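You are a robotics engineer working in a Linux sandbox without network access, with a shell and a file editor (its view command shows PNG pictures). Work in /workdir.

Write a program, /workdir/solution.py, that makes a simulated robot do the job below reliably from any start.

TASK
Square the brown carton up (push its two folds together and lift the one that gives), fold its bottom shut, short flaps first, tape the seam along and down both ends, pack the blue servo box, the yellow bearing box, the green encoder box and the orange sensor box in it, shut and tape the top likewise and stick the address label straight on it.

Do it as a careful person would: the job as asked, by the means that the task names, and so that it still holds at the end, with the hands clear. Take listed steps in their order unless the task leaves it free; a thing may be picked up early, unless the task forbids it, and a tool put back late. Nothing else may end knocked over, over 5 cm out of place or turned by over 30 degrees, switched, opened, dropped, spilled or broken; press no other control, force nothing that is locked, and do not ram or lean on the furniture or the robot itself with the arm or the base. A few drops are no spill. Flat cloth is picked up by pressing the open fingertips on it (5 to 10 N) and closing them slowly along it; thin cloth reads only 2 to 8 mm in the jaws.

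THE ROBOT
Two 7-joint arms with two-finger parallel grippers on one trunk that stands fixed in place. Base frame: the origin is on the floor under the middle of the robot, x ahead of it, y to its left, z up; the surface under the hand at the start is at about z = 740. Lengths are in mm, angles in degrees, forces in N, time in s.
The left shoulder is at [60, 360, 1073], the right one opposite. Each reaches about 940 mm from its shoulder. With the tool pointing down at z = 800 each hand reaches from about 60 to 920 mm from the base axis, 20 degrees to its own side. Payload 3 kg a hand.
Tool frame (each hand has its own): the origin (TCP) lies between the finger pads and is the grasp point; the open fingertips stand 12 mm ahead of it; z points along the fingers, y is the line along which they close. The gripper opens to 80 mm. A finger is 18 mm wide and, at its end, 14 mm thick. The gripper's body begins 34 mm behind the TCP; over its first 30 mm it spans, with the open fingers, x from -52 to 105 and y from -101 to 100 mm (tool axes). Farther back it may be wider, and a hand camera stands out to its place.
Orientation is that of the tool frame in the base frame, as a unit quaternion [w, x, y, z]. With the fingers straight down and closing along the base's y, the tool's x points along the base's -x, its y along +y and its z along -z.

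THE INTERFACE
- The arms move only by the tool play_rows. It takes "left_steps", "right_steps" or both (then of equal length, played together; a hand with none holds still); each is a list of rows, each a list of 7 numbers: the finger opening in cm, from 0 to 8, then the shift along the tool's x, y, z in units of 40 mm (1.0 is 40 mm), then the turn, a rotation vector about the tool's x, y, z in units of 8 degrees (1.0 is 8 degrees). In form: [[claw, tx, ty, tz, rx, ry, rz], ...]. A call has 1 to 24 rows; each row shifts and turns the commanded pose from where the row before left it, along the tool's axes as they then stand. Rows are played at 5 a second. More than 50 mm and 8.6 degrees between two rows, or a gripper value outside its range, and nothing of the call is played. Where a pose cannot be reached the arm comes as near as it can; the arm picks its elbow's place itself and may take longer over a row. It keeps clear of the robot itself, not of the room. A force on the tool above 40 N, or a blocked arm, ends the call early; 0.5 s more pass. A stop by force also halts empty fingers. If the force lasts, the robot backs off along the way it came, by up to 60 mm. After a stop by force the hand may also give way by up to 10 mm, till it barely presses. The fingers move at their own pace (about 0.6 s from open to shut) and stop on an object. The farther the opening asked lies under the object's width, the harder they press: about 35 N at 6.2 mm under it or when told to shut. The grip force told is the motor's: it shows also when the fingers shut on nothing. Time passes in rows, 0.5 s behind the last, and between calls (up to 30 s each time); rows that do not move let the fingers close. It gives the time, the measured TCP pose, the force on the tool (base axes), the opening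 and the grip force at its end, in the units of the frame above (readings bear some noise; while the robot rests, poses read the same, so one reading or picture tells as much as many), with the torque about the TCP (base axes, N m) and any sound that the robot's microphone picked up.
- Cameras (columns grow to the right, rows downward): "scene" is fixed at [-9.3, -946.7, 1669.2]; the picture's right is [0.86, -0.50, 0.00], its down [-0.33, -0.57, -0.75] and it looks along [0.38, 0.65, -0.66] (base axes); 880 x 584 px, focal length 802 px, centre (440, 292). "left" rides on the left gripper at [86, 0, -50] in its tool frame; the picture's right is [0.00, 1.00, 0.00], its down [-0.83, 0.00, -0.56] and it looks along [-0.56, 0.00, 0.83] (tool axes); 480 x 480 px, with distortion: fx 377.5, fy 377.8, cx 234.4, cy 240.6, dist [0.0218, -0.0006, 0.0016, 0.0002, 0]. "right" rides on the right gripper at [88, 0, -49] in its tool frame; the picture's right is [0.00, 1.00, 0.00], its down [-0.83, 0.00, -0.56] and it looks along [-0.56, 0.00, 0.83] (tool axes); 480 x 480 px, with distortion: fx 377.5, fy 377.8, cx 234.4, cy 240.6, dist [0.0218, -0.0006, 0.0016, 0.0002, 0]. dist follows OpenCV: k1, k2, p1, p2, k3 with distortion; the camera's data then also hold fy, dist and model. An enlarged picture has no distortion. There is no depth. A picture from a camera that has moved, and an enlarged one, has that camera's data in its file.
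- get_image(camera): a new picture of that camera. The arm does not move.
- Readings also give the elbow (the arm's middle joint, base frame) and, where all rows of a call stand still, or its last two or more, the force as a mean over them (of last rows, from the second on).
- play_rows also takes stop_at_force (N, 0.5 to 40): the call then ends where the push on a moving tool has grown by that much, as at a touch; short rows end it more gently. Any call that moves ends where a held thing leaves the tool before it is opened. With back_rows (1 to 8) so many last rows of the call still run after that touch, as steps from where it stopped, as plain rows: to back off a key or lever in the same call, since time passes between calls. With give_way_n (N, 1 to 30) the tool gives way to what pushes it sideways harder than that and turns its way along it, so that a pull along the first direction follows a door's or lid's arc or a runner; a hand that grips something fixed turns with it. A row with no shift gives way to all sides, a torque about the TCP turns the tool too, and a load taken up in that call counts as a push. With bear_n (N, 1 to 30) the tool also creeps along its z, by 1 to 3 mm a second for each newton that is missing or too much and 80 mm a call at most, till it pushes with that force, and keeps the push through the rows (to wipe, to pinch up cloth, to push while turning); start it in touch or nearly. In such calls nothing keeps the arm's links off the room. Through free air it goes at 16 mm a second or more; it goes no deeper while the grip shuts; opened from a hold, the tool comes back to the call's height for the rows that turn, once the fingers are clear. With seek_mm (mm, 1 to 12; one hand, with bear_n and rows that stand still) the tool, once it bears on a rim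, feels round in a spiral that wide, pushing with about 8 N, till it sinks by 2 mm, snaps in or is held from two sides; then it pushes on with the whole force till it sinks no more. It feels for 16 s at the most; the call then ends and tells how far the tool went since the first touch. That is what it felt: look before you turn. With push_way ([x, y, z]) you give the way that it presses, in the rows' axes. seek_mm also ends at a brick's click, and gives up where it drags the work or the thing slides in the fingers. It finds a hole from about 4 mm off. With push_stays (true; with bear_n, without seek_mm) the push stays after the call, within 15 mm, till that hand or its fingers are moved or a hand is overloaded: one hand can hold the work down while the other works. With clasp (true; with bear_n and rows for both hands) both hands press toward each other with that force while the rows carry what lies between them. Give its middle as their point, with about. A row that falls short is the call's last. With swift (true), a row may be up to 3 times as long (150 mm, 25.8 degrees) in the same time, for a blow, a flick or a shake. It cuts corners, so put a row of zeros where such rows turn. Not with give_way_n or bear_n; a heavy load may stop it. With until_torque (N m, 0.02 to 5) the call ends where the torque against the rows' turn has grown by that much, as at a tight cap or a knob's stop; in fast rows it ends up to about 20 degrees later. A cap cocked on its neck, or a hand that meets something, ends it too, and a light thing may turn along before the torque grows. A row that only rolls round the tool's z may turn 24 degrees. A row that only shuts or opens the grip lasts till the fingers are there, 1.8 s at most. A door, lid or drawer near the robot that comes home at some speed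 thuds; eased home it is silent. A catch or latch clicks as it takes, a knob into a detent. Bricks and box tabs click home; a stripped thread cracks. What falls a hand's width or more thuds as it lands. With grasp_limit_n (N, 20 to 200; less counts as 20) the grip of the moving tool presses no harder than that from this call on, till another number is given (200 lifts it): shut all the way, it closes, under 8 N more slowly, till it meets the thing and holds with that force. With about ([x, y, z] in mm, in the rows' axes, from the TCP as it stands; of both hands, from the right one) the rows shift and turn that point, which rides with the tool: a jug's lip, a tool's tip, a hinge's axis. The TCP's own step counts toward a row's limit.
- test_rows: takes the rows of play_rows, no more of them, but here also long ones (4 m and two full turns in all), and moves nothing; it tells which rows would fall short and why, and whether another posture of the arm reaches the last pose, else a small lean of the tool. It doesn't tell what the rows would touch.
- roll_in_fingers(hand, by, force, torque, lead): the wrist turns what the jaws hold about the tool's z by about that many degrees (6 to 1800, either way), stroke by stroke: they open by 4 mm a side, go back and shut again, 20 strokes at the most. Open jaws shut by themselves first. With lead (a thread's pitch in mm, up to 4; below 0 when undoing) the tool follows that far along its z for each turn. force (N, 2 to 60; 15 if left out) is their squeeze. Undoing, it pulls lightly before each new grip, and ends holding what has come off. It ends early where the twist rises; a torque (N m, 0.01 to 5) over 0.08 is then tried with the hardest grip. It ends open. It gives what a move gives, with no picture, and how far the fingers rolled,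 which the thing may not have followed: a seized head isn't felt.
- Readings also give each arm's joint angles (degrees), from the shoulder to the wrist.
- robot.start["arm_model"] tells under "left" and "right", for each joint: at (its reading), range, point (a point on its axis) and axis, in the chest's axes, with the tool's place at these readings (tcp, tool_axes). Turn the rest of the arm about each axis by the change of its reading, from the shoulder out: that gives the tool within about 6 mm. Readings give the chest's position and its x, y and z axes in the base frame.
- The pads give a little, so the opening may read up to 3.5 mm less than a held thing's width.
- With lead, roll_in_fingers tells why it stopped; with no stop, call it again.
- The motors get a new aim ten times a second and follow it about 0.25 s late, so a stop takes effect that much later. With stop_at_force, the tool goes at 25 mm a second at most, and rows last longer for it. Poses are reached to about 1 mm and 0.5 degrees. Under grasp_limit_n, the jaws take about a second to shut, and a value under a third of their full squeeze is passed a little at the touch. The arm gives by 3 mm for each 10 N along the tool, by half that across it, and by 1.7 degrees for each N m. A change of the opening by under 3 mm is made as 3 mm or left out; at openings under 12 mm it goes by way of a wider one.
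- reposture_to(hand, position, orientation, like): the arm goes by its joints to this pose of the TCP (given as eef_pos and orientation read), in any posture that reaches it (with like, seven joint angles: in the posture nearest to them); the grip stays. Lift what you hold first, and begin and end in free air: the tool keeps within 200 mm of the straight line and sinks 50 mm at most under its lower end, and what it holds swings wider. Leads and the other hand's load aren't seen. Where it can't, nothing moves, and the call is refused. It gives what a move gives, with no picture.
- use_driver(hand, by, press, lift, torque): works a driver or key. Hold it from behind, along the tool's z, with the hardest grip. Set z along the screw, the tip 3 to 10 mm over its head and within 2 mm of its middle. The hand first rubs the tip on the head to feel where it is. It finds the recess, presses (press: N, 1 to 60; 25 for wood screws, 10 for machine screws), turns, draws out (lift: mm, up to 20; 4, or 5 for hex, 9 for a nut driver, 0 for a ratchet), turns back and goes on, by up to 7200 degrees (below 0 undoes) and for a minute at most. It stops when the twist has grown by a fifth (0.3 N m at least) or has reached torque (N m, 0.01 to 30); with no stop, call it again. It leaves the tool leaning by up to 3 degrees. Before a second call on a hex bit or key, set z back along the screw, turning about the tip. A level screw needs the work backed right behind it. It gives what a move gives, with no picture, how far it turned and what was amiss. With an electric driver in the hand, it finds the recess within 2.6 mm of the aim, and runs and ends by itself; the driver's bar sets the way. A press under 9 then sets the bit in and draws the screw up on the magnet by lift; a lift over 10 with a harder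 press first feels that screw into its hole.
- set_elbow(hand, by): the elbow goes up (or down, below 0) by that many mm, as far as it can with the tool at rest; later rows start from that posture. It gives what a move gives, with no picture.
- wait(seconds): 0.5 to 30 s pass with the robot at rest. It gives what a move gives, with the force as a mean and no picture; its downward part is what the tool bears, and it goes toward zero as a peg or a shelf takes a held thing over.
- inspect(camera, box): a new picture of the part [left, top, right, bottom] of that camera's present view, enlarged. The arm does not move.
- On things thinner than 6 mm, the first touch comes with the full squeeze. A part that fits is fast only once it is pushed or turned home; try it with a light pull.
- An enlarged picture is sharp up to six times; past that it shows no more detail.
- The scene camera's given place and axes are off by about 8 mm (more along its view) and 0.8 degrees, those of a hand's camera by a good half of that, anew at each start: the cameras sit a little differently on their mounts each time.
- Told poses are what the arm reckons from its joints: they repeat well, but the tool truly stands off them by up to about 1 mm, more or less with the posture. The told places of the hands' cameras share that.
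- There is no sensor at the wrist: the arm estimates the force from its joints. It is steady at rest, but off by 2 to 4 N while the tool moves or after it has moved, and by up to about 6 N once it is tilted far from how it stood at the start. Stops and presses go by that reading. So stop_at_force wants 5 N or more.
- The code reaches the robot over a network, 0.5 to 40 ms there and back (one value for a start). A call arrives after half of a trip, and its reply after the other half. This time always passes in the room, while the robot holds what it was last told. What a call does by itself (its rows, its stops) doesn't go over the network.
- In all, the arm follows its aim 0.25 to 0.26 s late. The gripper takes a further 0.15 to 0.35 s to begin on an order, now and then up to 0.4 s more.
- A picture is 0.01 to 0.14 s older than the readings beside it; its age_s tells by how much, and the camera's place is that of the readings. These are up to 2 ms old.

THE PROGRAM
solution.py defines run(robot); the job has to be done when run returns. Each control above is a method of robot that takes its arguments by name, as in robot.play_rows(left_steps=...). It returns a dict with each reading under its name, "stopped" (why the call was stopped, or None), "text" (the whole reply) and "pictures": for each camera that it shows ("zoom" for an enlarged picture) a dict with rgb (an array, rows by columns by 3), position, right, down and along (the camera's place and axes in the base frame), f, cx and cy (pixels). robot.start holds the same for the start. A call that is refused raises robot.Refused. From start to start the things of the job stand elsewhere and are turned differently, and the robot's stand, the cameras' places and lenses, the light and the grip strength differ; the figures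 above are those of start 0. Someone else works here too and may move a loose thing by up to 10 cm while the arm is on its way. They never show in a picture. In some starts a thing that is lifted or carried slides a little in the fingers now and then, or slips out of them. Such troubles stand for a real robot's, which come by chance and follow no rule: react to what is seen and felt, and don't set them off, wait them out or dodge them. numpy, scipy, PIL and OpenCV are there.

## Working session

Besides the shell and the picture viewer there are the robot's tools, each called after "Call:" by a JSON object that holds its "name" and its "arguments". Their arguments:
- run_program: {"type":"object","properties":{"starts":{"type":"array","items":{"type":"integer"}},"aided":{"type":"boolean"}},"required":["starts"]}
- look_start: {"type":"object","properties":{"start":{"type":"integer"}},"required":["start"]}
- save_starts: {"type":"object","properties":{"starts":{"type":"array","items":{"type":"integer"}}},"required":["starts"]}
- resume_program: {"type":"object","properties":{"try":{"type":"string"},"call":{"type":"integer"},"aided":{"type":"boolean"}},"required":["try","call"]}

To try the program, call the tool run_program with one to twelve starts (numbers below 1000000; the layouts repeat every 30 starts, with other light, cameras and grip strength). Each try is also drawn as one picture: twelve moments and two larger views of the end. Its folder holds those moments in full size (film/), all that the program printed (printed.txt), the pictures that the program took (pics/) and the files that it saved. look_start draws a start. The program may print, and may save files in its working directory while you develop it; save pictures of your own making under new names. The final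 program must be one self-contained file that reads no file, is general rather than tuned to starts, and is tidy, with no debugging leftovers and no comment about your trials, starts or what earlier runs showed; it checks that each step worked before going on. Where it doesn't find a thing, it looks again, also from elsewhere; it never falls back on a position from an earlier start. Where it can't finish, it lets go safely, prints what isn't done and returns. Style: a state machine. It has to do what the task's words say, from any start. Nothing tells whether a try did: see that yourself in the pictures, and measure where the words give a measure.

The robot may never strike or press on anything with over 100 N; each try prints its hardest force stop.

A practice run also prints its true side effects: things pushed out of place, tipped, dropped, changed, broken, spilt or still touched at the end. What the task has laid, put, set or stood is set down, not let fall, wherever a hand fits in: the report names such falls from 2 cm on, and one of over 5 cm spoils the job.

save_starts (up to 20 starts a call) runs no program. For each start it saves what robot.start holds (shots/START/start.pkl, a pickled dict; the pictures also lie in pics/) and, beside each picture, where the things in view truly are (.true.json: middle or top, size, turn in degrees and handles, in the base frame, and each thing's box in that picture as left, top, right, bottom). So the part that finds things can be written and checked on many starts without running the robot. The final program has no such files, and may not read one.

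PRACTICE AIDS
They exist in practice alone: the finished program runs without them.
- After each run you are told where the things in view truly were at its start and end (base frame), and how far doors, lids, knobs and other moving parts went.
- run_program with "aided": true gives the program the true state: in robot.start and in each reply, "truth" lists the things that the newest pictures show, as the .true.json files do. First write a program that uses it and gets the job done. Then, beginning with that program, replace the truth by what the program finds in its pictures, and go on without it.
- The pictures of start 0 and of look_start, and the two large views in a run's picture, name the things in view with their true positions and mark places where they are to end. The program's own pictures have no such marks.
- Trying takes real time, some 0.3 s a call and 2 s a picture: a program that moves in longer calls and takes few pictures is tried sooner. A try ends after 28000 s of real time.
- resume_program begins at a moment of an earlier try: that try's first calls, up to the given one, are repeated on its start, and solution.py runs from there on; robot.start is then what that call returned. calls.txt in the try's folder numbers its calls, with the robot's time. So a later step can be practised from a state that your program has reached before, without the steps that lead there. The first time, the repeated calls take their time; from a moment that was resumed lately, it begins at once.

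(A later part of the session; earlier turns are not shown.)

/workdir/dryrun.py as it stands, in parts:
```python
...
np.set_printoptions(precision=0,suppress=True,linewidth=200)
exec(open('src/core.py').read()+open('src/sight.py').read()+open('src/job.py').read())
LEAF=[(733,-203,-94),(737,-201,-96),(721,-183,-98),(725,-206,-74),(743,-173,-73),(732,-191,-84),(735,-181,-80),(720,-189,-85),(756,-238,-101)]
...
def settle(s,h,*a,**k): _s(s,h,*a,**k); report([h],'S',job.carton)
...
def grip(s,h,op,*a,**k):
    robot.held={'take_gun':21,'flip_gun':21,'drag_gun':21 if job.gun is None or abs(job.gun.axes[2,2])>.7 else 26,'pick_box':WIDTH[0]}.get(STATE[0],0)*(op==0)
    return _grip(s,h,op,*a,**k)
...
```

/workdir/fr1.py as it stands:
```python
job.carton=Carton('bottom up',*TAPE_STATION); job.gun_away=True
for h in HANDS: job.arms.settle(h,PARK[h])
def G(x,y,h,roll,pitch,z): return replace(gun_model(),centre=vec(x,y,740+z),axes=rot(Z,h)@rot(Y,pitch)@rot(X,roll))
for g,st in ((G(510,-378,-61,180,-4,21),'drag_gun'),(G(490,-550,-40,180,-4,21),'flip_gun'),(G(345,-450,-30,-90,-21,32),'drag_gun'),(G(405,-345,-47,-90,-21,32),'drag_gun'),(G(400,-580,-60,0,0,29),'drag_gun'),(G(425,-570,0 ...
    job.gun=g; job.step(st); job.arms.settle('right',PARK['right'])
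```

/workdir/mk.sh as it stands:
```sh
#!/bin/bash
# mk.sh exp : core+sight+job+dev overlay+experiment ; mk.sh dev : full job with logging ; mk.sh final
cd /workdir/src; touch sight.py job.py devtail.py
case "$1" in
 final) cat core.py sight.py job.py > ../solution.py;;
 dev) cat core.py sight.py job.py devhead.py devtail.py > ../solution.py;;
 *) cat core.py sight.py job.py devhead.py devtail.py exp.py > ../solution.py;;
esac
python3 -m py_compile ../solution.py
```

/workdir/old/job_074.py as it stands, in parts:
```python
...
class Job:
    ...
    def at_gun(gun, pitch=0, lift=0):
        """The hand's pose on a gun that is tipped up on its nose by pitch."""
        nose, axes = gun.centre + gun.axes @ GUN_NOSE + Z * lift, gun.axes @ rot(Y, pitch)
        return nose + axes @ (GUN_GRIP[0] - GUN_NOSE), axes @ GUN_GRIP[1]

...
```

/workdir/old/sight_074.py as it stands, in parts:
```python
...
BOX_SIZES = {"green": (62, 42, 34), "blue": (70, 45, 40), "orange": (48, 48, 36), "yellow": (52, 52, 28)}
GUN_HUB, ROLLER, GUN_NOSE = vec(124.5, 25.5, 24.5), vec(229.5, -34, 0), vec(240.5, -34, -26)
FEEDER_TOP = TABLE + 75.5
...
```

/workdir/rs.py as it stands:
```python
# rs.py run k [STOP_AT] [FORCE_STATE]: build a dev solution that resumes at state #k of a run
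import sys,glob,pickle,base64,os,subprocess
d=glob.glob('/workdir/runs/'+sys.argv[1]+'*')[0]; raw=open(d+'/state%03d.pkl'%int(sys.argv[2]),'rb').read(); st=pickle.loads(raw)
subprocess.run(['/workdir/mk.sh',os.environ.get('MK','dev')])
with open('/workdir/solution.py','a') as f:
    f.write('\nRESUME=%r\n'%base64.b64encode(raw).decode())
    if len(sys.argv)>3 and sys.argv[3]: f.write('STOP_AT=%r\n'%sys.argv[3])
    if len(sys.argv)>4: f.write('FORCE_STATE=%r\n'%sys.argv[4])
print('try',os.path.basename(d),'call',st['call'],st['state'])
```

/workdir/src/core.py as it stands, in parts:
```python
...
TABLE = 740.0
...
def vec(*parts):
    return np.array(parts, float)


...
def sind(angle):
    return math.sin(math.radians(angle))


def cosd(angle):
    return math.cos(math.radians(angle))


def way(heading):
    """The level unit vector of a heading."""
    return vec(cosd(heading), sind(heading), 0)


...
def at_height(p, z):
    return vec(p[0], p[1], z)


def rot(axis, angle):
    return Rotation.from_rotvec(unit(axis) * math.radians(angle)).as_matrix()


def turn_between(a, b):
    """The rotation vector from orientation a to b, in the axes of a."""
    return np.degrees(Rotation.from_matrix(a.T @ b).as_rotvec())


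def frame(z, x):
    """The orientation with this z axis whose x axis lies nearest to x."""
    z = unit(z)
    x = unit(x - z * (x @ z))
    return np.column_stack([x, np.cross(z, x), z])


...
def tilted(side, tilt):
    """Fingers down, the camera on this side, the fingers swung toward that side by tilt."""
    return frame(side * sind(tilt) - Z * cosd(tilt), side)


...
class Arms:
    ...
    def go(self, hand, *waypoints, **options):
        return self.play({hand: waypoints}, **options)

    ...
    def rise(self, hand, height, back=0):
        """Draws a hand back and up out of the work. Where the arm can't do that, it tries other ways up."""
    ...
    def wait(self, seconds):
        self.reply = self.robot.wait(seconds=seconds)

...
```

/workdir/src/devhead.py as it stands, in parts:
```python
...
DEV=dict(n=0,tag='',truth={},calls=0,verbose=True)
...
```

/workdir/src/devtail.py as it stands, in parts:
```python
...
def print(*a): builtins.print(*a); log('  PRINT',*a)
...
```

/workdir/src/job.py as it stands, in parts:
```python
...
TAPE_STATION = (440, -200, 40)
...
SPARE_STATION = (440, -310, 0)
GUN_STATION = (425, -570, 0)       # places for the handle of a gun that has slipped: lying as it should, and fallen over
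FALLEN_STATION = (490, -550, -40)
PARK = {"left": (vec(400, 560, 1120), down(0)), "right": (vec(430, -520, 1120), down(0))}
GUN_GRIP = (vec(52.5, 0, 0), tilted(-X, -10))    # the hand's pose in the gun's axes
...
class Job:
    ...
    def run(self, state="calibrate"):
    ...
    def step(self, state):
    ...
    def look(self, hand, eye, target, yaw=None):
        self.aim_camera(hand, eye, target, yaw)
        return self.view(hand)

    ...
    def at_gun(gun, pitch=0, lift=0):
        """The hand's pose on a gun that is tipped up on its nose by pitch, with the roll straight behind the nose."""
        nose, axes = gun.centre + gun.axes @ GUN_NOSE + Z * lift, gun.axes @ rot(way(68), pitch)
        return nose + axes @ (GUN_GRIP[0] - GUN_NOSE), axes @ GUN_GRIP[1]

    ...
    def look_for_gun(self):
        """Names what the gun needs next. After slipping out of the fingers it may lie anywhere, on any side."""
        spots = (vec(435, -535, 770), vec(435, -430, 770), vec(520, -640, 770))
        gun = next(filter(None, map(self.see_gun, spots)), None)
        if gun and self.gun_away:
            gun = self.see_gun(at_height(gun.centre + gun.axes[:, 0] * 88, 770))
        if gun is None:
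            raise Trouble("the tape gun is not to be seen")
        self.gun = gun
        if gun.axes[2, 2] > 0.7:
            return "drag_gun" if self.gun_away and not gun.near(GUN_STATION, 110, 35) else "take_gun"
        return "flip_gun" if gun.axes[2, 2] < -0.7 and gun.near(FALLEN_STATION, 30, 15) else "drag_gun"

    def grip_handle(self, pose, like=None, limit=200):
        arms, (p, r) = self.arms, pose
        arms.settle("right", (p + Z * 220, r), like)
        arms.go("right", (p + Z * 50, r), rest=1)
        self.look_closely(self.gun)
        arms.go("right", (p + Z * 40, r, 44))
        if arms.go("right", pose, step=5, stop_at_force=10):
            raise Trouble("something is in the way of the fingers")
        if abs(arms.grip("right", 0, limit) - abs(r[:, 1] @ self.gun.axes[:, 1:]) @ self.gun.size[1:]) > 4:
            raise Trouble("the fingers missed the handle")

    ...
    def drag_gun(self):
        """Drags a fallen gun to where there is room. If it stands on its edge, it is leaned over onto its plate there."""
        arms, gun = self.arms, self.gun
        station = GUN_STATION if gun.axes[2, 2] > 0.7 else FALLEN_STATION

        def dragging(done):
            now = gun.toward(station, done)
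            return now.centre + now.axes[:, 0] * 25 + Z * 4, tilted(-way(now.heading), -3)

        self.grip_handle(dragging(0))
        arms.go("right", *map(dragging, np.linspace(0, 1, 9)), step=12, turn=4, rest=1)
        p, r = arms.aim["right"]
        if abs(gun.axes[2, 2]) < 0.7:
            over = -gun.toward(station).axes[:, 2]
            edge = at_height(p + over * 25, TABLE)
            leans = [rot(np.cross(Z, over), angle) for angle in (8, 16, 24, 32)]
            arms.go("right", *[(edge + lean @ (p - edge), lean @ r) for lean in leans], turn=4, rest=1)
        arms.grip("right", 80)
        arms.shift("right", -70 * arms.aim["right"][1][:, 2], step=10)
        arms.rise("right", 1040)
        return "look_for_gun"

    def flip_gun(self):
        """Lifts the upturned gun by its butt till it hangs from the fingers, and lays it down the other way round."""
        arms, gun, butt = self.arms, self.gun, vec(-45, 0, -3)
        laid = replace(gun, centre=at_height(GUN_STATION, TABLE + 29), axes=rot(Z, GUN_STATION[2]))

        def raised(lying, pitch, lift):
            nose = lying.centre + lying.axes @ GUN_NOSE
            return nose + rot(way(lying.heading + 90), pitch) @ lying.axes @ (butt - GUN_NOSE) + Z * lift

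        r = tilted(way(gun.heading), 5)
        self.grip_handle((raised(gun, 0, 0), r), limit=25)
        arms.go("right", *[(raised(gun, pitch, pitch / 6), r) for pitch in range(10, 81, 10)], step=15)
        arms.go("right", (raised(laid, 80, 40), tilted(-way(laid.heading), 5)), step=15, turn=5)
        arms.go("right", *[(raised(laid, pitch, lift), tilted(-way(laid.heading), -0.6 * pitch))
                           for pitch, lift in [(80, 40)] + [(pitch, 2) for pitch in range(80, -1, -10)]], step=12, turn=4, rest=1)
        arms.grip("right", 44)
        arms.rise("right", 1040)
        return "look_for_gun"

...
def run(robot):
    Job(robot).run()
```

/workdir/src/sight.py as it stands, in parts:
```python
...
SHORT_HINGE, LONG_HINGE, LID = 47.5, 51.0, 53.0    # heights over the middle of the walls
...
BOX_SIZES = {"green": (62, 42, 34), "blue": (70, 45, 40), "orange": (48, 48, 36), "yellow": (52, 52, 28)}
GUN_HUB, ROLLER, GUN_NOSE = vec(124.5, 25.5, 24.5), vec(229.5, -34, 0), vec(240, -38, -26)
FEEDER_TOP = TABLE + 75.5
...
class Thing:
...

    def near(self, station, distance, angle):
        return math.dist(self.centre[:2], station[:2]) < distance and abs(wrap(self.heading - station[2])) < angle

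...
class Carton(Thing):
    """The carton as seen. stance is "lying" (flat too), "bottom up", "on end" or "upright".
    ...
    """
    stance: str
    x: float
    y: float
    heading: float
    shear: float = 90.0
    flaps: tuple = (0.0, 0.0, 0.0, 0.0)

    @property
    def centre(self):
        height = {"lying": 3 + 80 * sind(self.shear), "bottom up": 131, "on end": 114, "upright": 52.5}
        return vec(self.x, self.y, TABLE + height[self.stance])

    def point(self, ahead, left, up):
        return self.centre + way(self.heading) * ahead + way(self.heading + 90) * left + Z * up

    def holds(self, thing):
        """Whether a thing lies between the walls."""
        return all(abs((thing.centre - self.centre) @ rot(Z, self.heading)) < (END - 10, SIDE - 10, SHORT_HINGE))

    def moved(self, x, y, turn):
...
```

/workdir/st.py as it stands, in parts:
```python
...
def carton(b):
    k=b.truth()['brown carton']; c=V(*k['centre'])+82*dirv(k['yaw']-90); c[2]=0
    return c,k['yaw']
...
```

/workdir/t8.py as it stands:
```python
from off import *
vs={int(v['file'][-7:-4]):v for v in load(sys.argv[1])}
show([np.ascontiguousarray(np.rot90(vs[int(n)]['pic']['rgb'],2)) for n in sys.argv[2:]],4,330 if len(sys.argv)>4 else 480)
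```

```bash
cd /workdir; python3 - <<'E'
s=open('src/job.py').read()
a=s.index("GUN_STATION = ("); b=s.index("PARK = {")
s=s[:a]+"GUN_STATION = (490, -550, -40)     # likewise for the handle of a gun that has fallen over\n"+s[b:]
s=s.replace('''        self.gun = gun
        if gun.axes[2, 2] > 0.7:
            return "drag_gun" if self.gun_away and not gun.near(GUN_STATION, 110, 35) else "take_gun"
        return "flip_gun" if gun.axes[2, 2] < -0.7 and gun.near(FALLEN_STATION, 30, 15) else "drag_gun"
''','''        self.gun = gun
        if gun.axes[2, 2] > 0.7:
            return "drag_gun" if self.gun_away and not gun.near(self.gun_home.station, 45, 20) else "take_gun"
        return "flip_gun" if gun.axes[2, 2] < -0.7 and gun.near(GUN_STATION, 30, 15) else "drag_gun"
''')
s=s.replace("station = GUN_STATION if gun.axes[2, 2] > 0.7 else FALLEN_STATION","station = self.gun_home.station if gun.axes[2, 2] > 0.7 else GUN_STATION")
s=s.replace('''"""Drags a fallen gun to where there is room. If it stands on its edge, it is leaned over onto its plate there."""''','''"""Drags the gun home, or, if it has fallen over, to where there is room. From its edge it is leaned onto its plate."""''')
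s=s.replace('''        arms.rise("right", 1040)
        return "look_for_gun"''','''        arms.rise("right", 980)
        return "look_for_gun"''')
open('src/job.py','w').write(s)
s=open('src/sight.py').read()
s=s.replace('''    def near(self, station, distance, angle):''','''    @property
    def station(self):
        return (*self.centre[:2], self.heading)

    def near(self, station, distance, angle):''')
open('src/sight.py','w').write(s)
E
sed -i 's/job.gun_away=True/job.gun_away=True; job.gun_home=replace(gun_model(),centre=vec(340,-520,769),axes=rot(Z,3))/; s/G(425,-570,0/G(345,-520,0/' fr1.py
FROM="$(cat fr1.py)" python3 dryrun.py drag_gun,flip_gun,take_gun 2>&1 | grep -v "<module>\|grip_handle:117[13]" | sed -n '7,14p;28,50p'
cat > src/exp.py <<'E'
def experiment(job,state):
    job.step('calibrate'); a=job.arms
    job.carton=Carton('bottom up',*TAPE_STATION); lid=job.carton.point(0,0,LID); toward,left=-way(40),way(130)
    def rolling(along, up, lean, aside=0):
        shaft = -Z * cosd(lean) - toward * sind(lean)
        axes = frame(-left, shaft)
        return lid + toward * along + Z * up - left * aside + axes @ (GUN_GRIP[0] - ROLLER), axes @ GUN_GRIP[1]
    clear=rolling(-140,110,10,130)
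    for h,f,ax in ((200,0,68),(200,0,90),(200,0,58),(120,0,58),(200,0,48),(120,0,48),(160,0,90),(200,.3,68)):
        state='look_for_gun'; seq=[]
        while state!='tape' and len(seq)<12:
            seq.append(state); state=job.step(state)
            if state=='survey': state='look_for_gun'
        print('SEQ',seq)
        if state!='tape': break
        gun=job.gun_home
        nose, axes = gun.centre + gun.axes @ GUN_NOSE + Z * h, gun.axes @ rot(way(ax), 60)
        a.go('right',job.at_gun(gun,60,200),(nose + axes @ (GUN_GRIP[0] - GUN_NOSE), axes @ GUN_GRIP[1]),step=30)
        if f:
            p,r=a.aim['right']; a.go('right',(p+(clear[0]-p)*f,r@Rotation.from_rotvec(np.radians(turn_between(r,clear[1]))*f).as_matrix()))
        a.grip('right',27); job.holding=None; a.wait(2)
        job.step('recover'); job.look('right',vec(450,-560,1150),vec(480,-520,770),100)
        t=DEV['truth'].get('red tape gun'); print('DROP',h,f,ax,t and (t['centre'],t['yaw'],t['tilt']))
E
./mk.sh exp
```

```text
  rise:197 r [ 506. -564.  980.] q [-31, -4, 7, 139, -1, 42, 16] 
== flip_gun t=22
  grip_handle:1174 r [ 455. -521.  811.] q [-22, 13, -1, 153, -8, 9, -155] 
  grip_handle:1176 r [ 455. -521.  801.] q [-22, 15, -1, 153, -8, 8, -155] 
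  grip_handle:1177 r [ 455. -521.  761.] q [-21, 23, -3, 151, -10, 2, -153] gun=-4
  flip_gun:1234 r [ 602. -644. 1088.] q [-26, 8, -2, 107, -1, 60, -167] gun=-4
  flip_gun:1235 r [ 653. -687. 1068.] q [-72, 87, 115, 75, -90, 119, -209] lim=0 DRIFT
  flip_gun:1236 r [ 456. -521.  768.] q [-105, 66, 69, 141, -90, 59, -209] lim=0 gun=2 DRIFT
  drag_gun:1211 r [ 508. -565.  785.] q [-30, 24, 4, 139, -10, 15, 23] 
  drag_gun:1217 r [ 490. -586.  791.] q [-89, 38, 51, 141, 16, 13, -20] gun=12
  drag_gun:1219 r [ 464. -612.  851.] q [-103, 28, 62, 144, 21, 23, -23] gun=12
  rise:197 r [ 464. -612.  980.] q [-148, 15, 108, 142, 27, 42, -18]  DRIFT
== drag_gun t=114
  grip_handle:1174 r [ 412. -602.  823.] q [-34, 10, 0, 152, -5, 14, 30] 
  grip_handle:1176 r [ 412. -602.  813.] q [-34, 12, -1, 152, -5, 13, 30] 
  grip_handle:1177 r [ 412. -602.  773.] q [-33, 20, -2, 151, -5, 7, 30] gun=5
  drag_gun:1211 r [ 365. -519.  773.] q [-41, 15, 5, 164, -27, -1, -12] gun=5
  drag_gun:1219 r [ 361. -519.  843.] q [-67, -5, 43, 168, 20, 14, -45] lim=6 gun=7
  rise:197 r [ 361. -519.  980.] q [-57, -35, 32, 163, 26, 48, -51] lim=6
== take_gun t=132
  grip_handle:1174 r [ 398. -520.  819.] q [-60, 8, 35, 165, 12, 0, -38] lim=8
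  grip_handle:1176 r [ 398. -520.  809.] q [-55, 10, 29, 165, 10, -3, -36] lim=9
  grip_handle:1177 r [ 398. -520.  769.] q [-45, 20, 19, 162, 10, -10, -38] lim=9 gun=3
  take_gun:1187 r [ 506. -564.  919.] q [-30, 33, 6, 95, -1, 102, -21] gun=3
  take_gun:1188 r [ 506. -564. 1119.] q [-30, 24, 6, 80, 0, 127, -21] 
t=146
```

```bash
cd /workdir; python3 - <<'E'
s=open('src/job.py').read()
a=s.index("        r = tilted(way(gun.heading), 5)"); b=s.index('''        arms.grip("right", 44)
        arms.rise''')
s=s[:a]+'''        def hand(turn, tilt):
            return tilted(way(gun.heading + turn), tilt)

        self.grip_handle((raised(gun, 0, 0), hand(0, 5)), limit=25)
        arms.go("right", *[(raised(gun, pitch, pitch / 3), hand(0, 5)) for pitch in range(10, 81, 10)], step=15)
        arms.go("right", *[(raised(laid, 80, 35), r) for r in (hand(-90, 5), hand(-180, 5), hand(-180, -48))], step=15, turn=6)
        arms.go("right", *[(raised(laid, pitch, 2), hand(-180, -0.6 * pitch)) for pitch in range(80, -1, -10)], step=12, rest=1)
'''+s[b:]
s=s.replace("laid = replace(gun, centre=at_height(GUN_STATION, TABLE + 29), axes=rot(Z, GUN_STATION[2]))","laid = replace(gun, centre=at_height(gun.centre, TABLE + 29), axes=rot(Z, gun.heading))")
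open('src/job.py','w').write(s)
E
FROM="$(cat fr1.py)" python3 dryrun.py flip_gun 2>&1 | grep -v "<module>" | sed -n '1,14p'; ./mk.sh exp
```

```text
== drag_gun t=3
== flip_gun t=22
  grip_handle:1173 Sr [ 455. -521.  981.] q [-22, -15, 0, 151, -2, 39, -160] 
  grip_handle:1174 r [ 455. -521.  811.] q [-22, 13, -1, 153, -8, 9, -155] 
  grip_handle:1176 r [ 455. -521.  801.] q [-22, 15, -1, 153, -8, 8, -155] 
  grip_handle:1177 r [ 455. -521.  761.] q [-21, 23, -3, 151, -10, 2, -153] gun=-4
  flip_gun:1236 r [ 602. -644. 1101.] q [-26, 7, -2, 106, -1, 62, -167] gun=-4
  flip_gun:1237 r [ 653. -687. 1063.] q [12, 16, -45, 125, -21, -3, 34] 
  flip_gun:1238 r [ 456. -521.  768.] q [3, 23, -19, 147, 33, 13, -7] gun=2
  rise:197 r [ 456. -521.  980.] q [13, -16, -36, 148, -13, 46, 27] gun=3
== drag_gun t=63
== drag_gun t=84
== drag_gun t=108
== take_gun t=127
```

Call:
{"name": "run_program", "arguments": {"starts": [0,6,15,8], "aided": true}}

```text
start 0: the program ran to its end; ended at 325 s after 183 calls; force stops 0; side effects: sp gun on the floor; picture: runs/076_start0/film.png
truly, at the start (base frame, mm): blue servo box middle [451.0, 172.0, 769.0], turned -107.0 degrees; brown carton inside top [358.0, -162.0, 823.0], turned -86.0 degrees; yellow bearing box middle [423.0, 81.0, 763.0], turned -107.0 degrees; green encoder box middle [368.0, 197.0, 766.0], turned -107.0 degrees; orange sensor box middle [341.0, 106.0, 767.0], turned -107.0 degrees; address label middle [556.0, 138.0, 815.0], turned -76.0 degrees; label feeder middle [600.0, 149.0, 777.0], turned -76.0 degrees; picking board middle [391.0, 143.0, 744.0], turned -107.0 degrees; brown carton back top flap middle [506.0, -312.0, 751.0], turned to 0.0 degrees (shut 90.0, open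 0.0); brown carton right top flap middle [504.0, -342.0, 745.0], turned to -0.0 degrees (shut 90.0, open 0.0); brown carton back wall middle [415.0, -318.0, 751.0], turned to 178.0 degrees (shut 90.0, open 0.0); brown carton right wall middle [417.0, -349.0, 745.0], turned to 2.0 degrees (shut 90.0, open 0.0); carton leaflet middle [782.0, -169.0, 873.0], turned -86.0 degrees; red tape gun middle [435.0, -515.0, 769.0], turned -2.0 degrees; brown carton front top flap middle [494.0, -152.0, 742.0], turned to 0.0 degrees (shut 90.0, open 0.0); brown carton left top flap middle [488.0, -122.0, 748.0], turned to 0.0 degrees (shut 90.0, open 0.0)
truly, at the end (base frame, mm): brown carton middle [403.0, -159.0, 742.0], turned -86.0 degrees; blue servo box middle [451.0, 172.0, 769.0], turned -107.0 degrees; brown carton inside top [358.0, -162.0, 823.0], turned -86.0 degrees; yellow bearing box middle [423.0, 81.0, 763.0], turned -107.0 degrees; green encoder box middle [368.0, 197.0, 766.0], turned -107.0 degrees; orange sensor box middle [341.0, 106.0, 767.0], turned -107.0 degrees; address label middle [556.0, 138.0, 815.0], turned -76.0 degrees; green hose plug middle [406.0, 492.0, 756.0], turned 0.0 degrees; blue hose plug middle [365.0, 492.0, 756.0], turned 0.0 degrees; red hose plug middle [447.0, 492.0, 756.0], turned 0.0 degrees; yellow hose plug middle [324.0, 492.0, 756.0], turned 0.0 degrees; hose board middle [380.0, 720.0, 744.0], turned -90.0 degrees; brown carton right wall middle [417.0, -349.0, 745.0], turned to 2.0 degrees (shut 90.0, open 0.0); brown carton back wall middle [415.0, -318.0, 751.0], turned to 178.0 degrees (shut 90.0, open 0.0); brown carton right bottom flap middle [330.0, -355.0, 745.0], turned to -0.0 degrees (shut 90.0, open 0.0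); brown carton right top flap middle [504.0, -342.0, 745.0], turned to -0.0 degrees (shut 90.0, open 0.0)
truly, parts that move: brown carton back top flap turns from 90 (shut) to 0 (open) degrees: 0 at the start, 0 to 0 on the way, 0 at the end; brown carton right top flap turns from 90 (shut) to 0 (open) degrees: -0 at the start, -0 to -0 on the way, -0 at the end; brown carton back wall turns from 90 (shut) to 0 (open) degrees: 178 at the start, 178 to 178 on the way, 178 at the end; brown carton right wall turns from 90 (shut) to 0 (open) degrees: 2 at the start, 2 to 2 on the way, 2 at the end; brown carton front top flap turns from 90 (shut) to 0 (open) degrees: 0 at the start, 0 to 0 on the way, 0 at the end; brown carton left top flap turns from 90 (shut) to 0 (open) degrees: 0 at the start, 0 to 0 on the way, 0 at the end; brown carton back bottom flap turns from 90 (shut) to 0 (open) degrees: 0 at the start, 0 to 0 on the way, 0 at the end; brown carton right bottom flap turns from 90 (shut) to 0 (open) degrees: -0 at the start, -0 to -0 on the way, -0 at the end
SEQ ['look_for_gun', 'take_gun']
DROP 200 0 68 None
look_for_gun: the tape gun is not to be seen
look_for_gun: the tape gun is not to be seen
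look_for_gun: the tape gun is not to be seen
look_for_gun: the tape gun is not to be seen
look_for_gun: the tape gun is not to be seen
look_for_gun: the tape gun is not to be seen
SEQ ['look_for_gun', 'recover', 'look_for_gun', 'recover', 'look_for_gun', 'recover', 'look_for_gun', 'recover', 'look_for_gun', 'recover', 'look_for_gun', 'recover']

start 6: the program ran to its end; ended at 1119 s after 520 calls; force stops 0; side effects: sp gun was dropped, not set down; picture: runs/076_start6/film.png
truly, at the start (base frame, mm): blue servo box middle [423.0, 151.0, 769.0], turned -94.0 degrees; brown carton inside top [347.0, -171.0, 823.0], turned -99.0 degrees; yellow bearing box middle [416.0, 56.0, 763.0], turned -94.0 degrees; green encoder box middle [338.0, 157.0, 766.0], turned -94.0 degrees; orange sensor box middle [330.0, 63.0, 767.0], turned -94.0 degrees; address label middle [529.0, 131.0, 815.0], turned -106.0 degrees; brown carton back top flap middle [456.0, -350.0, 751.0], turned to 0.0 degrees (shut 90.0, open 0.0); brown carton right top flap middle [447.0, -379.0, 745.0], turned to -0.0 degrees (shut 90.0, open 0.0); label feeder middle [573.0, 119.0, 777.0], turned -106.0 degrees; brown carton front top flap middle [481.0, -192.0, 742.0], turned to 0.0 degrees (shut 90.0, open 0.0); carton leaflet middle [770.0, -220.0, 873.0], turned -83.0 degrees; brown carton back wall middle [366.0, -336.0, 751.0], turned to 178.0 degrees (shut 90.0, open 0.0); brown carton left top flap middle [482.0, -162.0, 748.0], turned to 0.0 degrees (shut 90.0, open 0.0); brown carton right wall middle [361.0, -366.0, 745.0], turned to 2.0 degrees (shut 90.0, open 0.0); red tape gun middle [436.0, -563.0, 769.0], turned 21.0 degrees; brown carton left wall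 middle [396.0, -148.0, 748.0], turned to 2.0 degrees (shut 90.0, open 0.0)
truly, at the end (base frame, mm): blue servo box middle [423.0, 151.0, 769.0], turned -94.0 degrees; brown carton inside top [325.0, -126.0, 824.0], turned -96.0 degrees; yellow bearing box middle [416.0, 56.0, 763.0], turned -94.0 degrees; green encoder box middle [338.0, 157.0, 766.0], turned -94.0 degrees; orange sensor box middle [330.0, 63.0, 767.0], turned -94.0 degrees; address label middle [529.0, 131.0, 815.0], turned -106.0 degrees; red tape gun middle [357.0, -498.0, 786.0], turned -11.0 degrees; green hose plug middle [406.0, 492.0, 756.0], turned 0.0 degrees; blue hose plug middle [365.0, 492.0, 756.0], turned 0.0 degrees; red hose plug middle [447.0, 492.0, 756.0], turned 0.0 degrees; yellow hose plug middle [324.0, 492.0, 756.0], turned 0.0 degrees; hose board middle [380.0, 720.0, 744.0], turned -90.0 degrees; brown carton right top flap middle [436.0, -329.0, 744.0], turned to 0.0 degrees (shut 90.0, open 0.0); air test panel middle [563.0, 720.0, 761.0], turned -90.0 degrees; brown carton back top flap middle [443.0, -299.0, 751.0], turned to 0.3 degrees (shut 90.0, open 0.0); brown carton right wall middle [349.0, -320.0, 744.0], turned to 2.0 degrees (shut 90.0, open 0.0)
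truly, parts that move: brown carton back top flap turns from 90 (shut) to 0 (open) degrees: 0 at the start, 0 to 0.3 on the way, 0.3 at the end; brown carton right top flap turns from 90 (shut) to 0 (open) degrees: -0 at the start, -0 to 0.1 on the way, 0 at the end; brown carton front top flap turns from 90 (shut) to 0 (open) degrees: 0 at the start, 0 to 0.2 on the way, 0 at the end; brown carton back wall turns from 90 (shut) to 0 (open) degrees: 178 at the start, 178 to 178 on the way, 178 at the end; brown carton left top flap turns from 90 (shut) to 0 (open) degrees: 0 at the start, 0 to 0.2 on the way, 0.2 at the end; brown carton right wall turns from 90 (shut) to 0 (open) degrees: 2 at the start, 2 to 2 on the way, 2 at the end; brown carton left wall turns from 90 (shut) to 0 (open) degrees: 2 at the start, 2 to 2 on the way, 2 at the end; brown carton right bottom flap turns from 90 (shut) to 0 (open) degrees: -0 at the start, -0 to 0.2 on the way, 0.2 at the end
take_gun: stopped in row 6 (right hand): the held thing left the tool; the commanded pose is now the measured one
SEQ ['look_for_gun', 'take_gun', 'recover', 'look_for_gun', 'take_gun']
DROP 200 0 68 ([334.0, -697.0, 769.0], 16.0, 0)
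SEQ ['look_for_gun', 'drag_gun', 'look_for_gun', 'take_gun']
DROP 200 0 90 ([331.0, -590.0, 769.0], -25.0, 0)
SEQ ['look_for_gun', 'drag_gun', 'look_for_gun', 'take_gun']
DROP 200 0 58 ([447.0, -521.0, 769.0], -47.0, 180)
SEQ ['look_for_gun', 'drag_gun', 'look_for_gun', 'flip_gun', 'look_for_gun', 'drag_gun', 'look_for_gun', 'take_gun']
DROP 120 0 58 ([557.0, -676.0, 767.0], -120.0, 176)
SEQ ['look_for_gun', 'drag_gun', 'look_for_gun', 'flip_gun', 'look_for_gun', 'drag_gun', 'look_for_gun', 'take_gun']
DROP 200 0 48 ([338.0, -450.0, 769.0], -101.0, 0)
SEQ ['look_for_gun', 'drag_gun', 'look_for_gun', 'take_gun']
DROP 120 0 48 ([357.0, -499.0, 786.0], -11.0, 90)
drag_gun: the fingers missed the handle
rise: right hand out of reach, approached as far as the arm can: row 6 (row 6: joint 4 at its end (1 is at the shoulder); short by 13.0 mm and 0.0 degrees)
drag_gun: right hand out of reach, approached as far as the arm can: row 3 (row 3: joint 2, 4 at its end (1 is at the shoulder); short by 11.0 mm and 0.0 degrees)
drag_gun: right hand out of reach, approached as far as the arm can: row 3 (row 3: joint 2, 4 at its end (1 is at the shoulder); short by 11.0 mm and 0.0 degrees)
drag_gun: right hand out of reach, approached as far as the arm can: row 3 (row 3: joint 2, 4 at its end (1 is at the shoulder); short by 22.0 mm and 0.0 degrees)
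SEQ ['look_for_gun', 'drag_gun', 'recover', 'look_for_gun', 'drag_gun', 'recover', 'look_for_gun', 'drag_gun', 'recover', 'look_for_gun', 'drag_gun', 'recover']

start 15: the program ran to its end; ended at 304 s after 140 calls; force stops 0; side effects: none; picture: runs/076_start15/film.png
truly, at the start (base frame, mm): blue servo box middle [444.0, 180.0, 769.0], turned -89.0 degrees; brown carton inside top [385.0, -119.0, 823.0], turned -90.0 degrees; yellow bearing box middle [444.0, 85.0, 763.0], turned -89.0 degrees; green encoder box middle [358.0, 179.0, 766.0], turned -89.0 degrees; orange sensor box middle [358.0, 84.0, 767.0], turned -89.0 degrees; address label middle [539.0, 134.0, 815.0], turned -79.0 degrees; label feeder middle [584.0, 143.0, 777.0], turned -79.0 degrees; brown carton back top flap middle [521.0, -279.0, 751.0], turned to 0.0 degrees (shut 90.0, open 0.0); brown carton back wall middle [429.0, -279.0, 751.0], turned to 178.0 degrees (shut 90.0, open 0.0); brown carton right top flap middle [517.0, -309.0, 745.0], turned to -0.0 degrees (shut 90.0, open 0.0); brown carton right wall middle [429.0, -309.0, 745.0], turned to 2.0 degrees (shut 90.0, open 0.0); brown carton front top flap middle [521.0, -119.0, 742.0], turned to 0.0 degrees (shut 90.0, open 0.0); brown carton left top flap middle [517.0, -89.0, 748.0], turned to 0.0 degrees (shut 90.0, open 0.0); brown carton left wall middle [430.0, -89.0, 748.0], turned to 2.0 degrees (shut 90.0, open 0.0); carton leaflet middle [743.0, -173.0, 873.0], turned -73.0 degrees; brown carton back bottom flap middle [338.0, -279.0, 751.0], turned to 0.0 degrees (shut 90.0, open 0.0)
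truly, at the end (base frame, mm): brown carton middle [430.0, -119.0, 742.0], turned -90.0 degrees; blue servo box middle [444.0, 180.0, 769.0], turned -89.0 degrees; brown carton inside top [385.0, -119.0, 823.0], turned -90.0 degrees; yellow bearing box middle [444.0, 85.0, 763.0], turned -89.0 degrees; green encoder box middle [358.0, 179.0, 766.0], turned -89.0 degrees; orange sensor box middle [358.0, 84.0, 767.0], turned -89.0 degrees; address label middle [539.0, 134.0, 815.0], turned -79.0 degrees; green hose plug middle [406.0, 492.0, 756.0], turned 0.0 degrees; blue hose plug middle [365.0, 492.0, 756.0], turned 0.0 degrees; red hose plug middle [447.0, 492.0, 756.0], turned 0.0 degrees; yellow hose plug middle [324.0, 492.0, 756.0], turned 0.0 degrees; hose board middle [380.0, 720.0, 744.0], turned -90.0 degrees; red tape gun middle [622.0, -322.0, 789.0], turned -91.0 degrees; air test panel middle [563.0, 720.0, 761.0], turned -90.0 degrees; brown carton right wall middle [429.0, -309.0, 745.0], turned to 2.0 degrees (shut 90.0, open 0.0); brown carton right top flap middle [517.0, -309.0, 745.0], turned to -0.0 degrees (shut 90.0, open 0.0)
truly, parts that move: brown carton back top flap turns from 90 (shut) to 0 (open) degrees: 0 at the start, 0 to 0 on the way, 0 at the end; brown carton back wall turns from 90 (shut) to 0 (open) degrees: 178 at the start, 178 to 178 on the way, 178 at the end; brown carton right top flap turns from 90 (shut) to 0 (open) degrees: -0 at the start, -0 to -0 on the way, -0 at the end; brown carton right wall turns from 90 (shut) to 0 (open) degrees: 2 at the start, 2 to 2 on the way, 2 at the end; brown carton front top flap turns from 90 (shut) to 0 (open) degrees: 0 at the start, 0 to 0 on the way, 0 at the end; brown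 carton left top flap turns from 90 (shut) to 0 (open) degrees: 0 at the start, 0 to 0 on the way, 0 at the end; brown carton left wall turns from 90 (shut) to 0 (open) degrees: 2 at the start, 2 to 2 on the way, 2 at the end; brown carton back bottom flap turns from 90 (shut) to 0 (open) degrees: 0 at the start, 0 to 0 on the way, 0 at the end
SEQ ['look_for_gun', 'take_gun']
DROP 200 0 68 ([623.0, -322.0, 789.0], -91.0, 90)
drag_gun: something is in the way of the fingers
drag_gun: the fingers missed the handle
drag_gun: the fingers missed the handle
drag_gun: the fingers missed the handle
SEQ ['look_for_gun', 'drag_gun', 'recover', 'look_for_gun', 'drag_gun', 'recover', 'look_for_gun', 'drag_gun', 'recover', 'look_for_gun', 'drag_gun', 'recover']

start 8: the program ran to its end; ended at 260 s after 138 calls; force stops 0; side effects: none; picture: runs/076_start8/film.png
truly, at the start (base frame, mm): blue servo box middle [415.0, 177.0, 769.0], turned -86.0 degrees; brown carton inside top [369.0, -138.0, 823.0], turned -84.0 degrees; yellow bearing box middle [422.0, 82.0, 763.0], turned -86.0 degrees; green encoder box middle [329.0, 170.0, 766.0], turned -86.0 degrees; orange sensor box middle [336.0, 76.0, 767.0], turned -86.0 degrees; address label middle [547.0, 119.0, 815.0], turned -107.0 degrees; brown carton back top flap middle [522.0, -282.0, 751.0], turned to 0.0 degrees (shut 90.0, open 0.0); label feeder middle [590.0, 105.0, 777.0], turned -107.0 degrees; brown carton back wall middle [431.0, -292.0, 751.0], turned to 178.0 degrees (shut 90.0, open 0.0); brown carton right top flap middle [521.0, -313.0, 745.0], turned to -0.0 degrees (shut 90.0, open 0.0); brown carton front top flap middle [505.0, -123.0, 742.0], turned to 0.0 degrees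 (shut 90.0, open 0.0); brown carton left top flap middle [497.0, -94.0, 748.0], turned to 0.0 degrees (shut 90.0, open 0.0); brown carton right wall middle [434.0, -322.0, 745.0], turned to 2.0 degrees (shut 90.0, open 0.0); brown carton left wall middle [410.0, -103.0, 748.0], turned to 2.0 degrees (shut 90.0, open 0.0); carton leaflet middle [757.0, -229.0, 873.0], turned -80.0 degrees; brown carton back bottom flap middle [340.0, -302.0, 751.0], turned to 0.0 degrees (shut 90.0, open 0.0)
truly, at the end (base frame, mm): brown carton middle [414.0, -131.0, 743.0], turned -84.0 degrees; blue servo box middle [415.0, 177.0, 769.0], turned -86.0 degrees; brown carton inside top [370.0, -136.0, 824.0], turned -84.0 degrees; yellow bearing box middle [422.0, 82.0, 763.0], turned -86.0 degrees; green encoder box middle [329.0, 170.0, 766.0], turned -86.0 degrees; orange sensor box middle [336.0, 76.0, 767.0], turned -86.0 degrees; address label middle [547.0, 119.0, 815.0], turned -107.0 degrees; red tape gun middle [371.0, -463.0, 769.0], turned -76.0 degrees; green hose plug middle [406.0, 492.0, 756.0], turned 0.0 degrees; blue hose plug middle [365.0, 492.0, 756.0], turned 0.0 degrees; red hose plug middle [447.0, 492.0, 756.0], turned 0.0 degrees; yellow hose plug middle [324.0, 492.0, 756.0], turned 0.0 degrees; hose board middle [380.0, 720.0, 744.0], turned -90.0 degrees; brown carton right wall middle [434.0, -320.0, 744.0], turned to 2.0 degrees (shut 90.0, open 0.0); air test panel middle [563.0, 720.0, 761.0], turned -90.0 degrees; brown carton right bottom flap middle [347.0, -329.0, 744.0], turned to -0.1 degrees (shut 90.0, open 0.0)
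truly, parts that move: brown carton back top flap turns from 90 (shut) to 0 (open) degrees: 0 at the start, 0 to 0 on the way, 0 at the end; brown carton back wall turns from 90 (shut) to 0 (open) degrees: 178 at the start, 178 to 178 on the way, 178 at the end; brown carton right top flap turns from 90 (shut) to 0 (open) degrees: -0 at the start, -0 to -0 on the way, 0 at the end; brown carton front top flap turns from 90 (shut) to 0 (open) degrees: 0 at the start, 0 to 0 on the way, 0 at the end; brown carton left top flap turns from 90 (shut) to 0 (open) degrees: 0 at the start, 0 to 0 on the way, 0 at the end; brown carton right wall turns from 90 (shut) to 0 (open) degrees: 2 at the start, 2 to 2 on the way, 2 at the end; brown carton left wall turns from 90 (shut) to 0 (open) degrees: 2 at the start, 2 to 2 on the way, 2 at the end; brown carton back bottom flap turns from 90 (shut) to 0 (open) degrees: 0 at the start, 0 to 0.5 on the way, 0.5 at the end
SEQ ['look_for_gun', 'take_gun']
DROP 200 0 68 ([371.0, -463.0, 769.0], -76.0, 0)
drag_gun: right hand out of reach, approached as far as the arm can: row 1 (row 1: the arm would meet the robot's body; short by 4.0 mm and 0.0 degrees)
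drag_gun: right hand out of reach, approached as far as the arm can: row 1 (row 1: the arm would meet the robot's body; short by 3.0 mm and 0.0 degrees)
drag_gun: right hand out of reach, approached as far as the arm can: row 1 (row 1: the arm would meet the robot's body; short by 3.0 mm and 0.0 degrees)
rise: right hand out of reach, approached as far as the arm can: row 1 (row 1: the arm would meet the robot's body; short by 13.0 mm and 0.0 degrees)
drag_gun: right hand out of reach, approached as far as the arm can: row 1 (row 1: the arm would meet the robot's body; short by 3.0 mm and 0.0 degrees)
SEQ ['look_for_gun', 'drag_gun', 'recover', 'look_for_gun', 'drag_gun', 'recover', 'look_for_gun', 'drag_gun', 'recover', 'look_for_gun', 'drag_gun', 'recover']
```

```bash
cd /workdir; grep -v "aim_camera\|calibrate\|recover:" runs/076_start15/log.txt | cut -c1-190 | sed -n '14,48p'; echo; grep -v "aim_camera\|calibrate\|recover:" runs/076_start6/log.txt | cut -c1-190 | grep -A14 "DROP 120 0 48"; grep -A12 "flip_gun t" runs/076_start6/log.txt | cut -c1-170 | head -14; python3 t8.py 076_start15 15 16 17 22 
```

```text
76.8 experiment:1643 r [ 517 -600 1119] e [ 0.3  0.8 -0.5] F [-0.7  0.2 -1.3] op 21.8 q [-58, 34, 38, 73, -2, 128, -1]
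77.9 experiment:1646 Gr [ 517 -600 1119] e [0.2 0.6 0.4] F [-1.1  1.   3.3] op 27.0 gf 0.1 q [-58, 34, 38, 73, -2, 128, -1]
== #4 recover t=80 call 37 cpu 17
  PRINT DROP 200 0 68 ([623.0, -322.0, 789.0], -91.0, 90)
== #5 look_for_gun t=94 call 44 cpu 17
  GUN v14 None  | true (array([ 607. , -233.7,  789. ]), -91.0, 90)
  FALLEN v14 [ 638.2 -240.6  764.2] h-94.7 tilt 23 [ 0.4 -0.9 -0.1] 0.57 | true ([[624.0, -229.0, 772.0]], -91.0, 90)
  GUN v16 None  | true (array([ 607. , -233.7,  789. ]), -91.0, 90)
  FALLEN v16 [ 624.6 -234.2  773.4] h-91.3 tilt 21 [ 0.4 -0.9  0. ] 0.59 | true ([[624.0, -229.0, 772.0]], -91.0, 90)
== #6 drag_gun t=117 call 56 cpu 30
124.7 grip_handle:1173 Sr [ 624 -258 1006] e [0.2 0.6 0.5] F [ 1.1 -0.3  1.3] op 79.5 q [9, 9, 2, 117, -4, 55, 105]
126.2 grip_handle:1174 r [ 624 -258  836] e [-0.2 -0.2 -0. ] F [ 0.8  0.1 -0.4] op 79.5 q [12, 26, -1, 122, -4, 34, 106]
  CLOSE v17 [ 624.6 -234.2  773.4] h-91.3 tilt 21 -> [ 622.4 -234.   773.4] h-90.1 tilt 21
128.3 grip_handle:1176 r [ 624 -258  826] e [ 0.3 -0.   0.5] F [-0.1 -0.7 -0.3] op 43.7 q [12, 27, -1, 122, -4, 32, 106]
  ?? stopped in row 8 (right hand) the force on the tool changed by as much as was asked; the commanded pose now lies on the row's line, as far along as the tool got
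  stopped: stopped in row 8 (right hand): the force on the tool changed by as much as was asked; the commanded pose now lies on the row's line, as far along as the tool got
130.4 grip_handle:1177 r [ 624 -258  798] e [0. 0. 0.] F [-0.6 -0.1  0.5] op 43.7 q [12, 30, -1, 121, -4, 28, 106]
  PRINT drag_gun: something is in the way of the fingers
== #7 recover t=130 call 62 cpu 31
138.8 rise:197 r [ 624 -257 1040] e [ 1.2  0.8 -0.3] F [ 0.6 -0.4  0.2] op 55.9 q [13, 7, -2, 115, -3, 59, 104]
== #8 look_for_gun t=142 call 68 cpu 31
  GUN v19 None  | true (array([ 607. , -233.7,  789. ]), -91.0, 90)
  FALLEN v19 [ 626.1 -235.9  769.9] h-91.4 tilt 21 [ 0.4 -0.9 -0. ] 0.68 | true ([[624.0, -229.0, 772.0]], -91.0, 90)
  GUN v21 None  | true (array([ 607. , -233.7,  789. ]), -91.0, 90)
  FALLEN v21 [ 624.2 -233.9  773.6] h-91.3 tilt 22 [ 0.4 -0.9 -0. ] 0.60 | true ([[624.0, -229.0, 772.0]], -91.0, 90)
== #9 drag_gun t=168 call 79 cpu 42
175.2 grip_handle:1173 Sr [ 624 -257 1007] e [-0.1  0.  -0.3] F [ 0.7 -0.2  0.5] op 79.5 q [7, 8, 4, 118, -4, 55, 105]
176.8 grip_handle:1174 r [ 624 -257  837] e [-0.2 -0.3  0.1] F [-0.2  0.7  0.8] op 79.5 q [12, 25, -1, 122, -4, 33, 106]
  CLOSE v22 [ 624.2 -233.9  773.6] h-91.3 tilt 22 -> [ 623.4 -233.3  773.6] h-90.8 tilt 22
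179.0 grip_handle:1176 r [ 624 -257  827] e [-0.1 -0.2  0.5] F [1.3 0.6 0.5] op 43.7 q [12, 27, -1, 122, -4, 32, 106]
181.1 grip_handle:1177 r [ 624 -257  787] e [0.1 0.1 2. ] F [-0.9 -0.5  4.9] op 43.7 q [12, 32, -2, 121, -5, 27, 107]
182.8 grip_handle:1179 Gr [ 624 -257  787] e [0.1 0.3 1.8] F [-1.1 -0.3  4.5] op 34.0 gf 26.0 q [12, 32, -2, 121, -4, 27, 106]
  PRINT drag_gun: the fingers missed the handle
== #10 recover t=183 call 86 cpu 43
191.7 rise:197 r [ 624 -256 1040] e [-0.  -0.4  1.1] F [1.1 0.3 0.4] op 45.9 q [13, 6, -2, 115, -3, 59, 104]

  PRINT DROP 120 0 48 ([357.0, -499.0, 786.0], -11.0, 90)
== #41 look_for_gun t=938 call 434 cpu 162
  GUN v94 None  | true (array([ 267.3, -499.4,  786. ]), -11.0, 90)
  FALLEN v94 [ 272.4 -482.3  762.6] h-11.2 tilt 25 [ 0.4 -0.9 -0. ] 0.54 | true ([[266.0, -482.0, 762.0]], -11.0, 90)
  GUN v96 None  | true (array([ 267.3, -499.4,  786. ]), -11.0, 90)
  FALLEN v96 [ 272.9 -482.2  764.9] h-11.2 tilt 24 [ 0.4 -0.9 -0. ] 0.55 | true ([[266.0, -482.0, 762.0]], -11.0, 90)
== #42 drag_gun t=960 call 446 cpu 170
967.3 grip_handle:1173 Sr [ 295 -487  999] e [-0.1 -0.3 -0. ] F [ 1.6 -0.5  1.6] op 79.7 q [-74, -71, 48, 170, 49, 76, -56]
969.2 grip_handle:1174 r [ 295 -487  829] e [-0.4  0.8  0.2] F [1.8 1.1 0.2] op 79.7 q [-88, -66, 95, 173, 94, 65, -71]
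  CLOSE v97 [ 272.9 -482.2  764.9] h-11.2 tilt 24 -> [ 281.3 -486.6  764.9] h-10.8 tilt 24
971.2 grip_handle:1176 r [ 295 -487  819] e [-0.2  0.1 -0.4] F [1.8 1.2 1.5] op 43.5 q [-90, -66, 98, 172, 97, 64, -72]
973.3 grip_handle:1177 r [ 295 -487  779] e [-0.7  0.1 -0. ] F [ 2.1 -0.1  1.3] op 43.5 q [-97, -65, 109, 169, 107, 61, -76]
974.9 grip_handle:1179 Gr [ 295 -487  779] e [-0.8  0.2  0.1] F [2.7 0.1 1.2] op 33.9 gf 26.1 q [-97, -65, 109, 169, 107, 61, -76]
  PRINT drag_gun: the fingers missed the handle
== #43 recover t=975 call 453 cpu 171
== #21 flip_gun t=431 call 209 cpu 92
448.6 grip_handle:1173 Sr [ 455 -519  978] e [ 0.5 -0.  -0.2] F [ 1.3 -0.3  1.9] op 80.0 q [-19, -15, -2, 152, -4, 39, -158]
450.3 grip_handle:1174 r [ 455 -519  808] e [ 0.3 -0.2  0.1] F [-0.7  0.4  1.7] op 80.0 q [-19, 13, -3, 153, -6, 9, -156]
  CLOSE v49 [ 489.8 -547.8  758.3] h-40.5 tilt 5 -> [ 486.8 -543.4  758.3] h-39.5 tilt 5
452.5 grip_handle:1176 r [ 455 -519  798] e [ 0.4 -0.2  0.2] F [-1.   0.4  0.9] op 44.2 q [-19, 15, -4, 153, -6, 7, -156]
454.6 grip_handle:1177 r [ 455 -519  758] e [ 0.3 -0.  -0.2] F [-0.8  0.5  1.2] op 44.2 q [-18, 23, -4, 151, -7, 2, -155]
456.2 grip_handle:1179 Gr [ 455 -519  758] e [ 0.3 -0.  -0.1] F [-0.9  0.2  1.3] op 22.1 gf 25.5 q [-18, 23, -4, 151, -7, 2, -155]
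463.6 flip_gun:1236 r [ 598 -641 1101] e [-0.1 -0.3  0.2] F [-0.9  1.7 -3.8] op 21.8 q [-22, 6, -5, 108, 0, 61, -167]
472.9 flip_gun:1237 r [ 652 -686 1063] e [-0.1  0.4  0.3] F [ 0.4  0.4 -4. ] op 21.8 q [15, 16, -47, 125, -20, -3, 34]
482.7 flip_gun:1238 r [ 456 -519  768] e [0.5 0.2 0.2] F [0.6 0.3 2.1] op 21.8 q [6, 23, -21, 147, 37, 13, -8]
483.6 flip_gun:1239 Gr [ 456 -519  768] e [0.6 0.1 0.2] F [0.9 0.  2.2] op 43.8 gf 0.0 q [7, 23, -21, 147, 37, 14, -8]
487.3 rise:197 r [ 456 -519  980] e [ 0.6  0.3 -0.8] F [ 1.6 -0.2  0.7] op 43.8 q [19, -17, -41, 148, -15, 46, 30]
== #22 look_for_gun t=487 call 224 cpu 93
--
```

View /workdir/m.png

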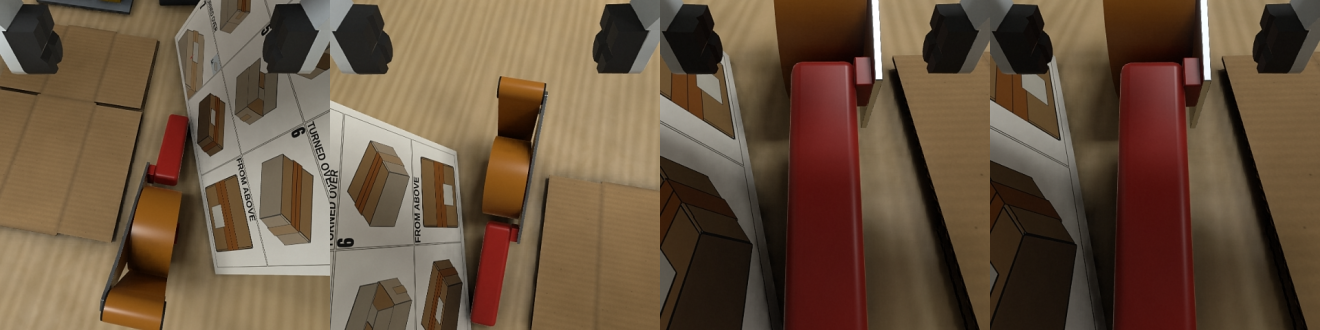

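```bash
cd /workdir; python3 - <<'E'
s=open('src/job.py').read()
s=s.replace('''tipped up on its nose by pitch, with the roll straight behind the nose."""''','''tipped up on its nose by pitch."""''').replace("gun.axes @ rot(way(68), pitch)","gun.axes @ rot(Y, pitch)")
s=s.replace('''        arms, (p, r) = self.arms, pose
        arms.settle("right", (p + Z * 220, r), like)''','''        arms, (p, r) = self.arms, pose
        width = 21 if abs(self.gun.axes[2, 2]) > 0.7 else 33
        arms.settle("right", (p + Z * 220, r), like)''')
s=s.replace('''(p + Z * 40, r, 44))''','''(p + Z * 40, r, width + 21))''')
s=s.replace('''if abs(arms.grip("right", 0, limit) - abs(r[:, 1] @ self.gun.axes[:, 1:]) @ self.gun.size[1:]) > 4:''','''if abs(arms.grip("right", 0, limit) - width) > 3:''')
open('src/job.py','w').write(s)
s=open('src/sight.py').read()
s=s.replace("vec(240, -38, -26)","vec(240.5, -34, -26)")
open('src/sight.py','w').write(s)
E
sed -i 's/else 26,/else 33,/' dryrun.py
cat > src/exp.py <<'E'
def experiment(job,state):
    a=job.arms; job.gun=None
    for h in (200,120,60,160,200,None):
        state='look_for_gun'; seq=[]
        while state!='tape' and len(seq)<12:
            seq.append(state); state=job.step(state)
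            if state=='survey': state='look_for_gun'
        print('SEQ',seq)
        if state!='tape': break
        if h is None: job.run('tape') if False else job.step('tape'); job.step('return_gun'); job.step('survey'); job.step('check_tape'); break
        gun=job.gun_home
        a.go('right',job.at_gun(gun,60,200),job.at_gun(gun,60,h),step=30)
        a.grip('right',27); job.holding=None; a.wait(2)
        job.step('recover'); job.look('right',vec(450,-560,1150),vec(480,-520,770),100)
        t=DEV['truth'].get('red tape gun'); print('DROP',h,t and (t['centre'],t['yaw'],t['tilt']))
E
grep "== .*take_gun" runs/074_start45/log.txt runs/072_start44/log.txt | sed -n '1,2p;9,10p'; MK=exp python3 rs.py 074_start45 15
```

```text
runs/074_start45/log.txt:== #15 take_gun t=240 call 104 cpu 37
runs/074_start45/log.txt:== #18 take_gun t=287 call 129 cpu 44
runs/072_start44/log.txt:== #24 take_gun t=413 call 172 cpu 82
runs/072_start44/log.txt:== #27 take_gun t=463 call 197 cpu 92
try 074_start45 call 104 take_gun
```

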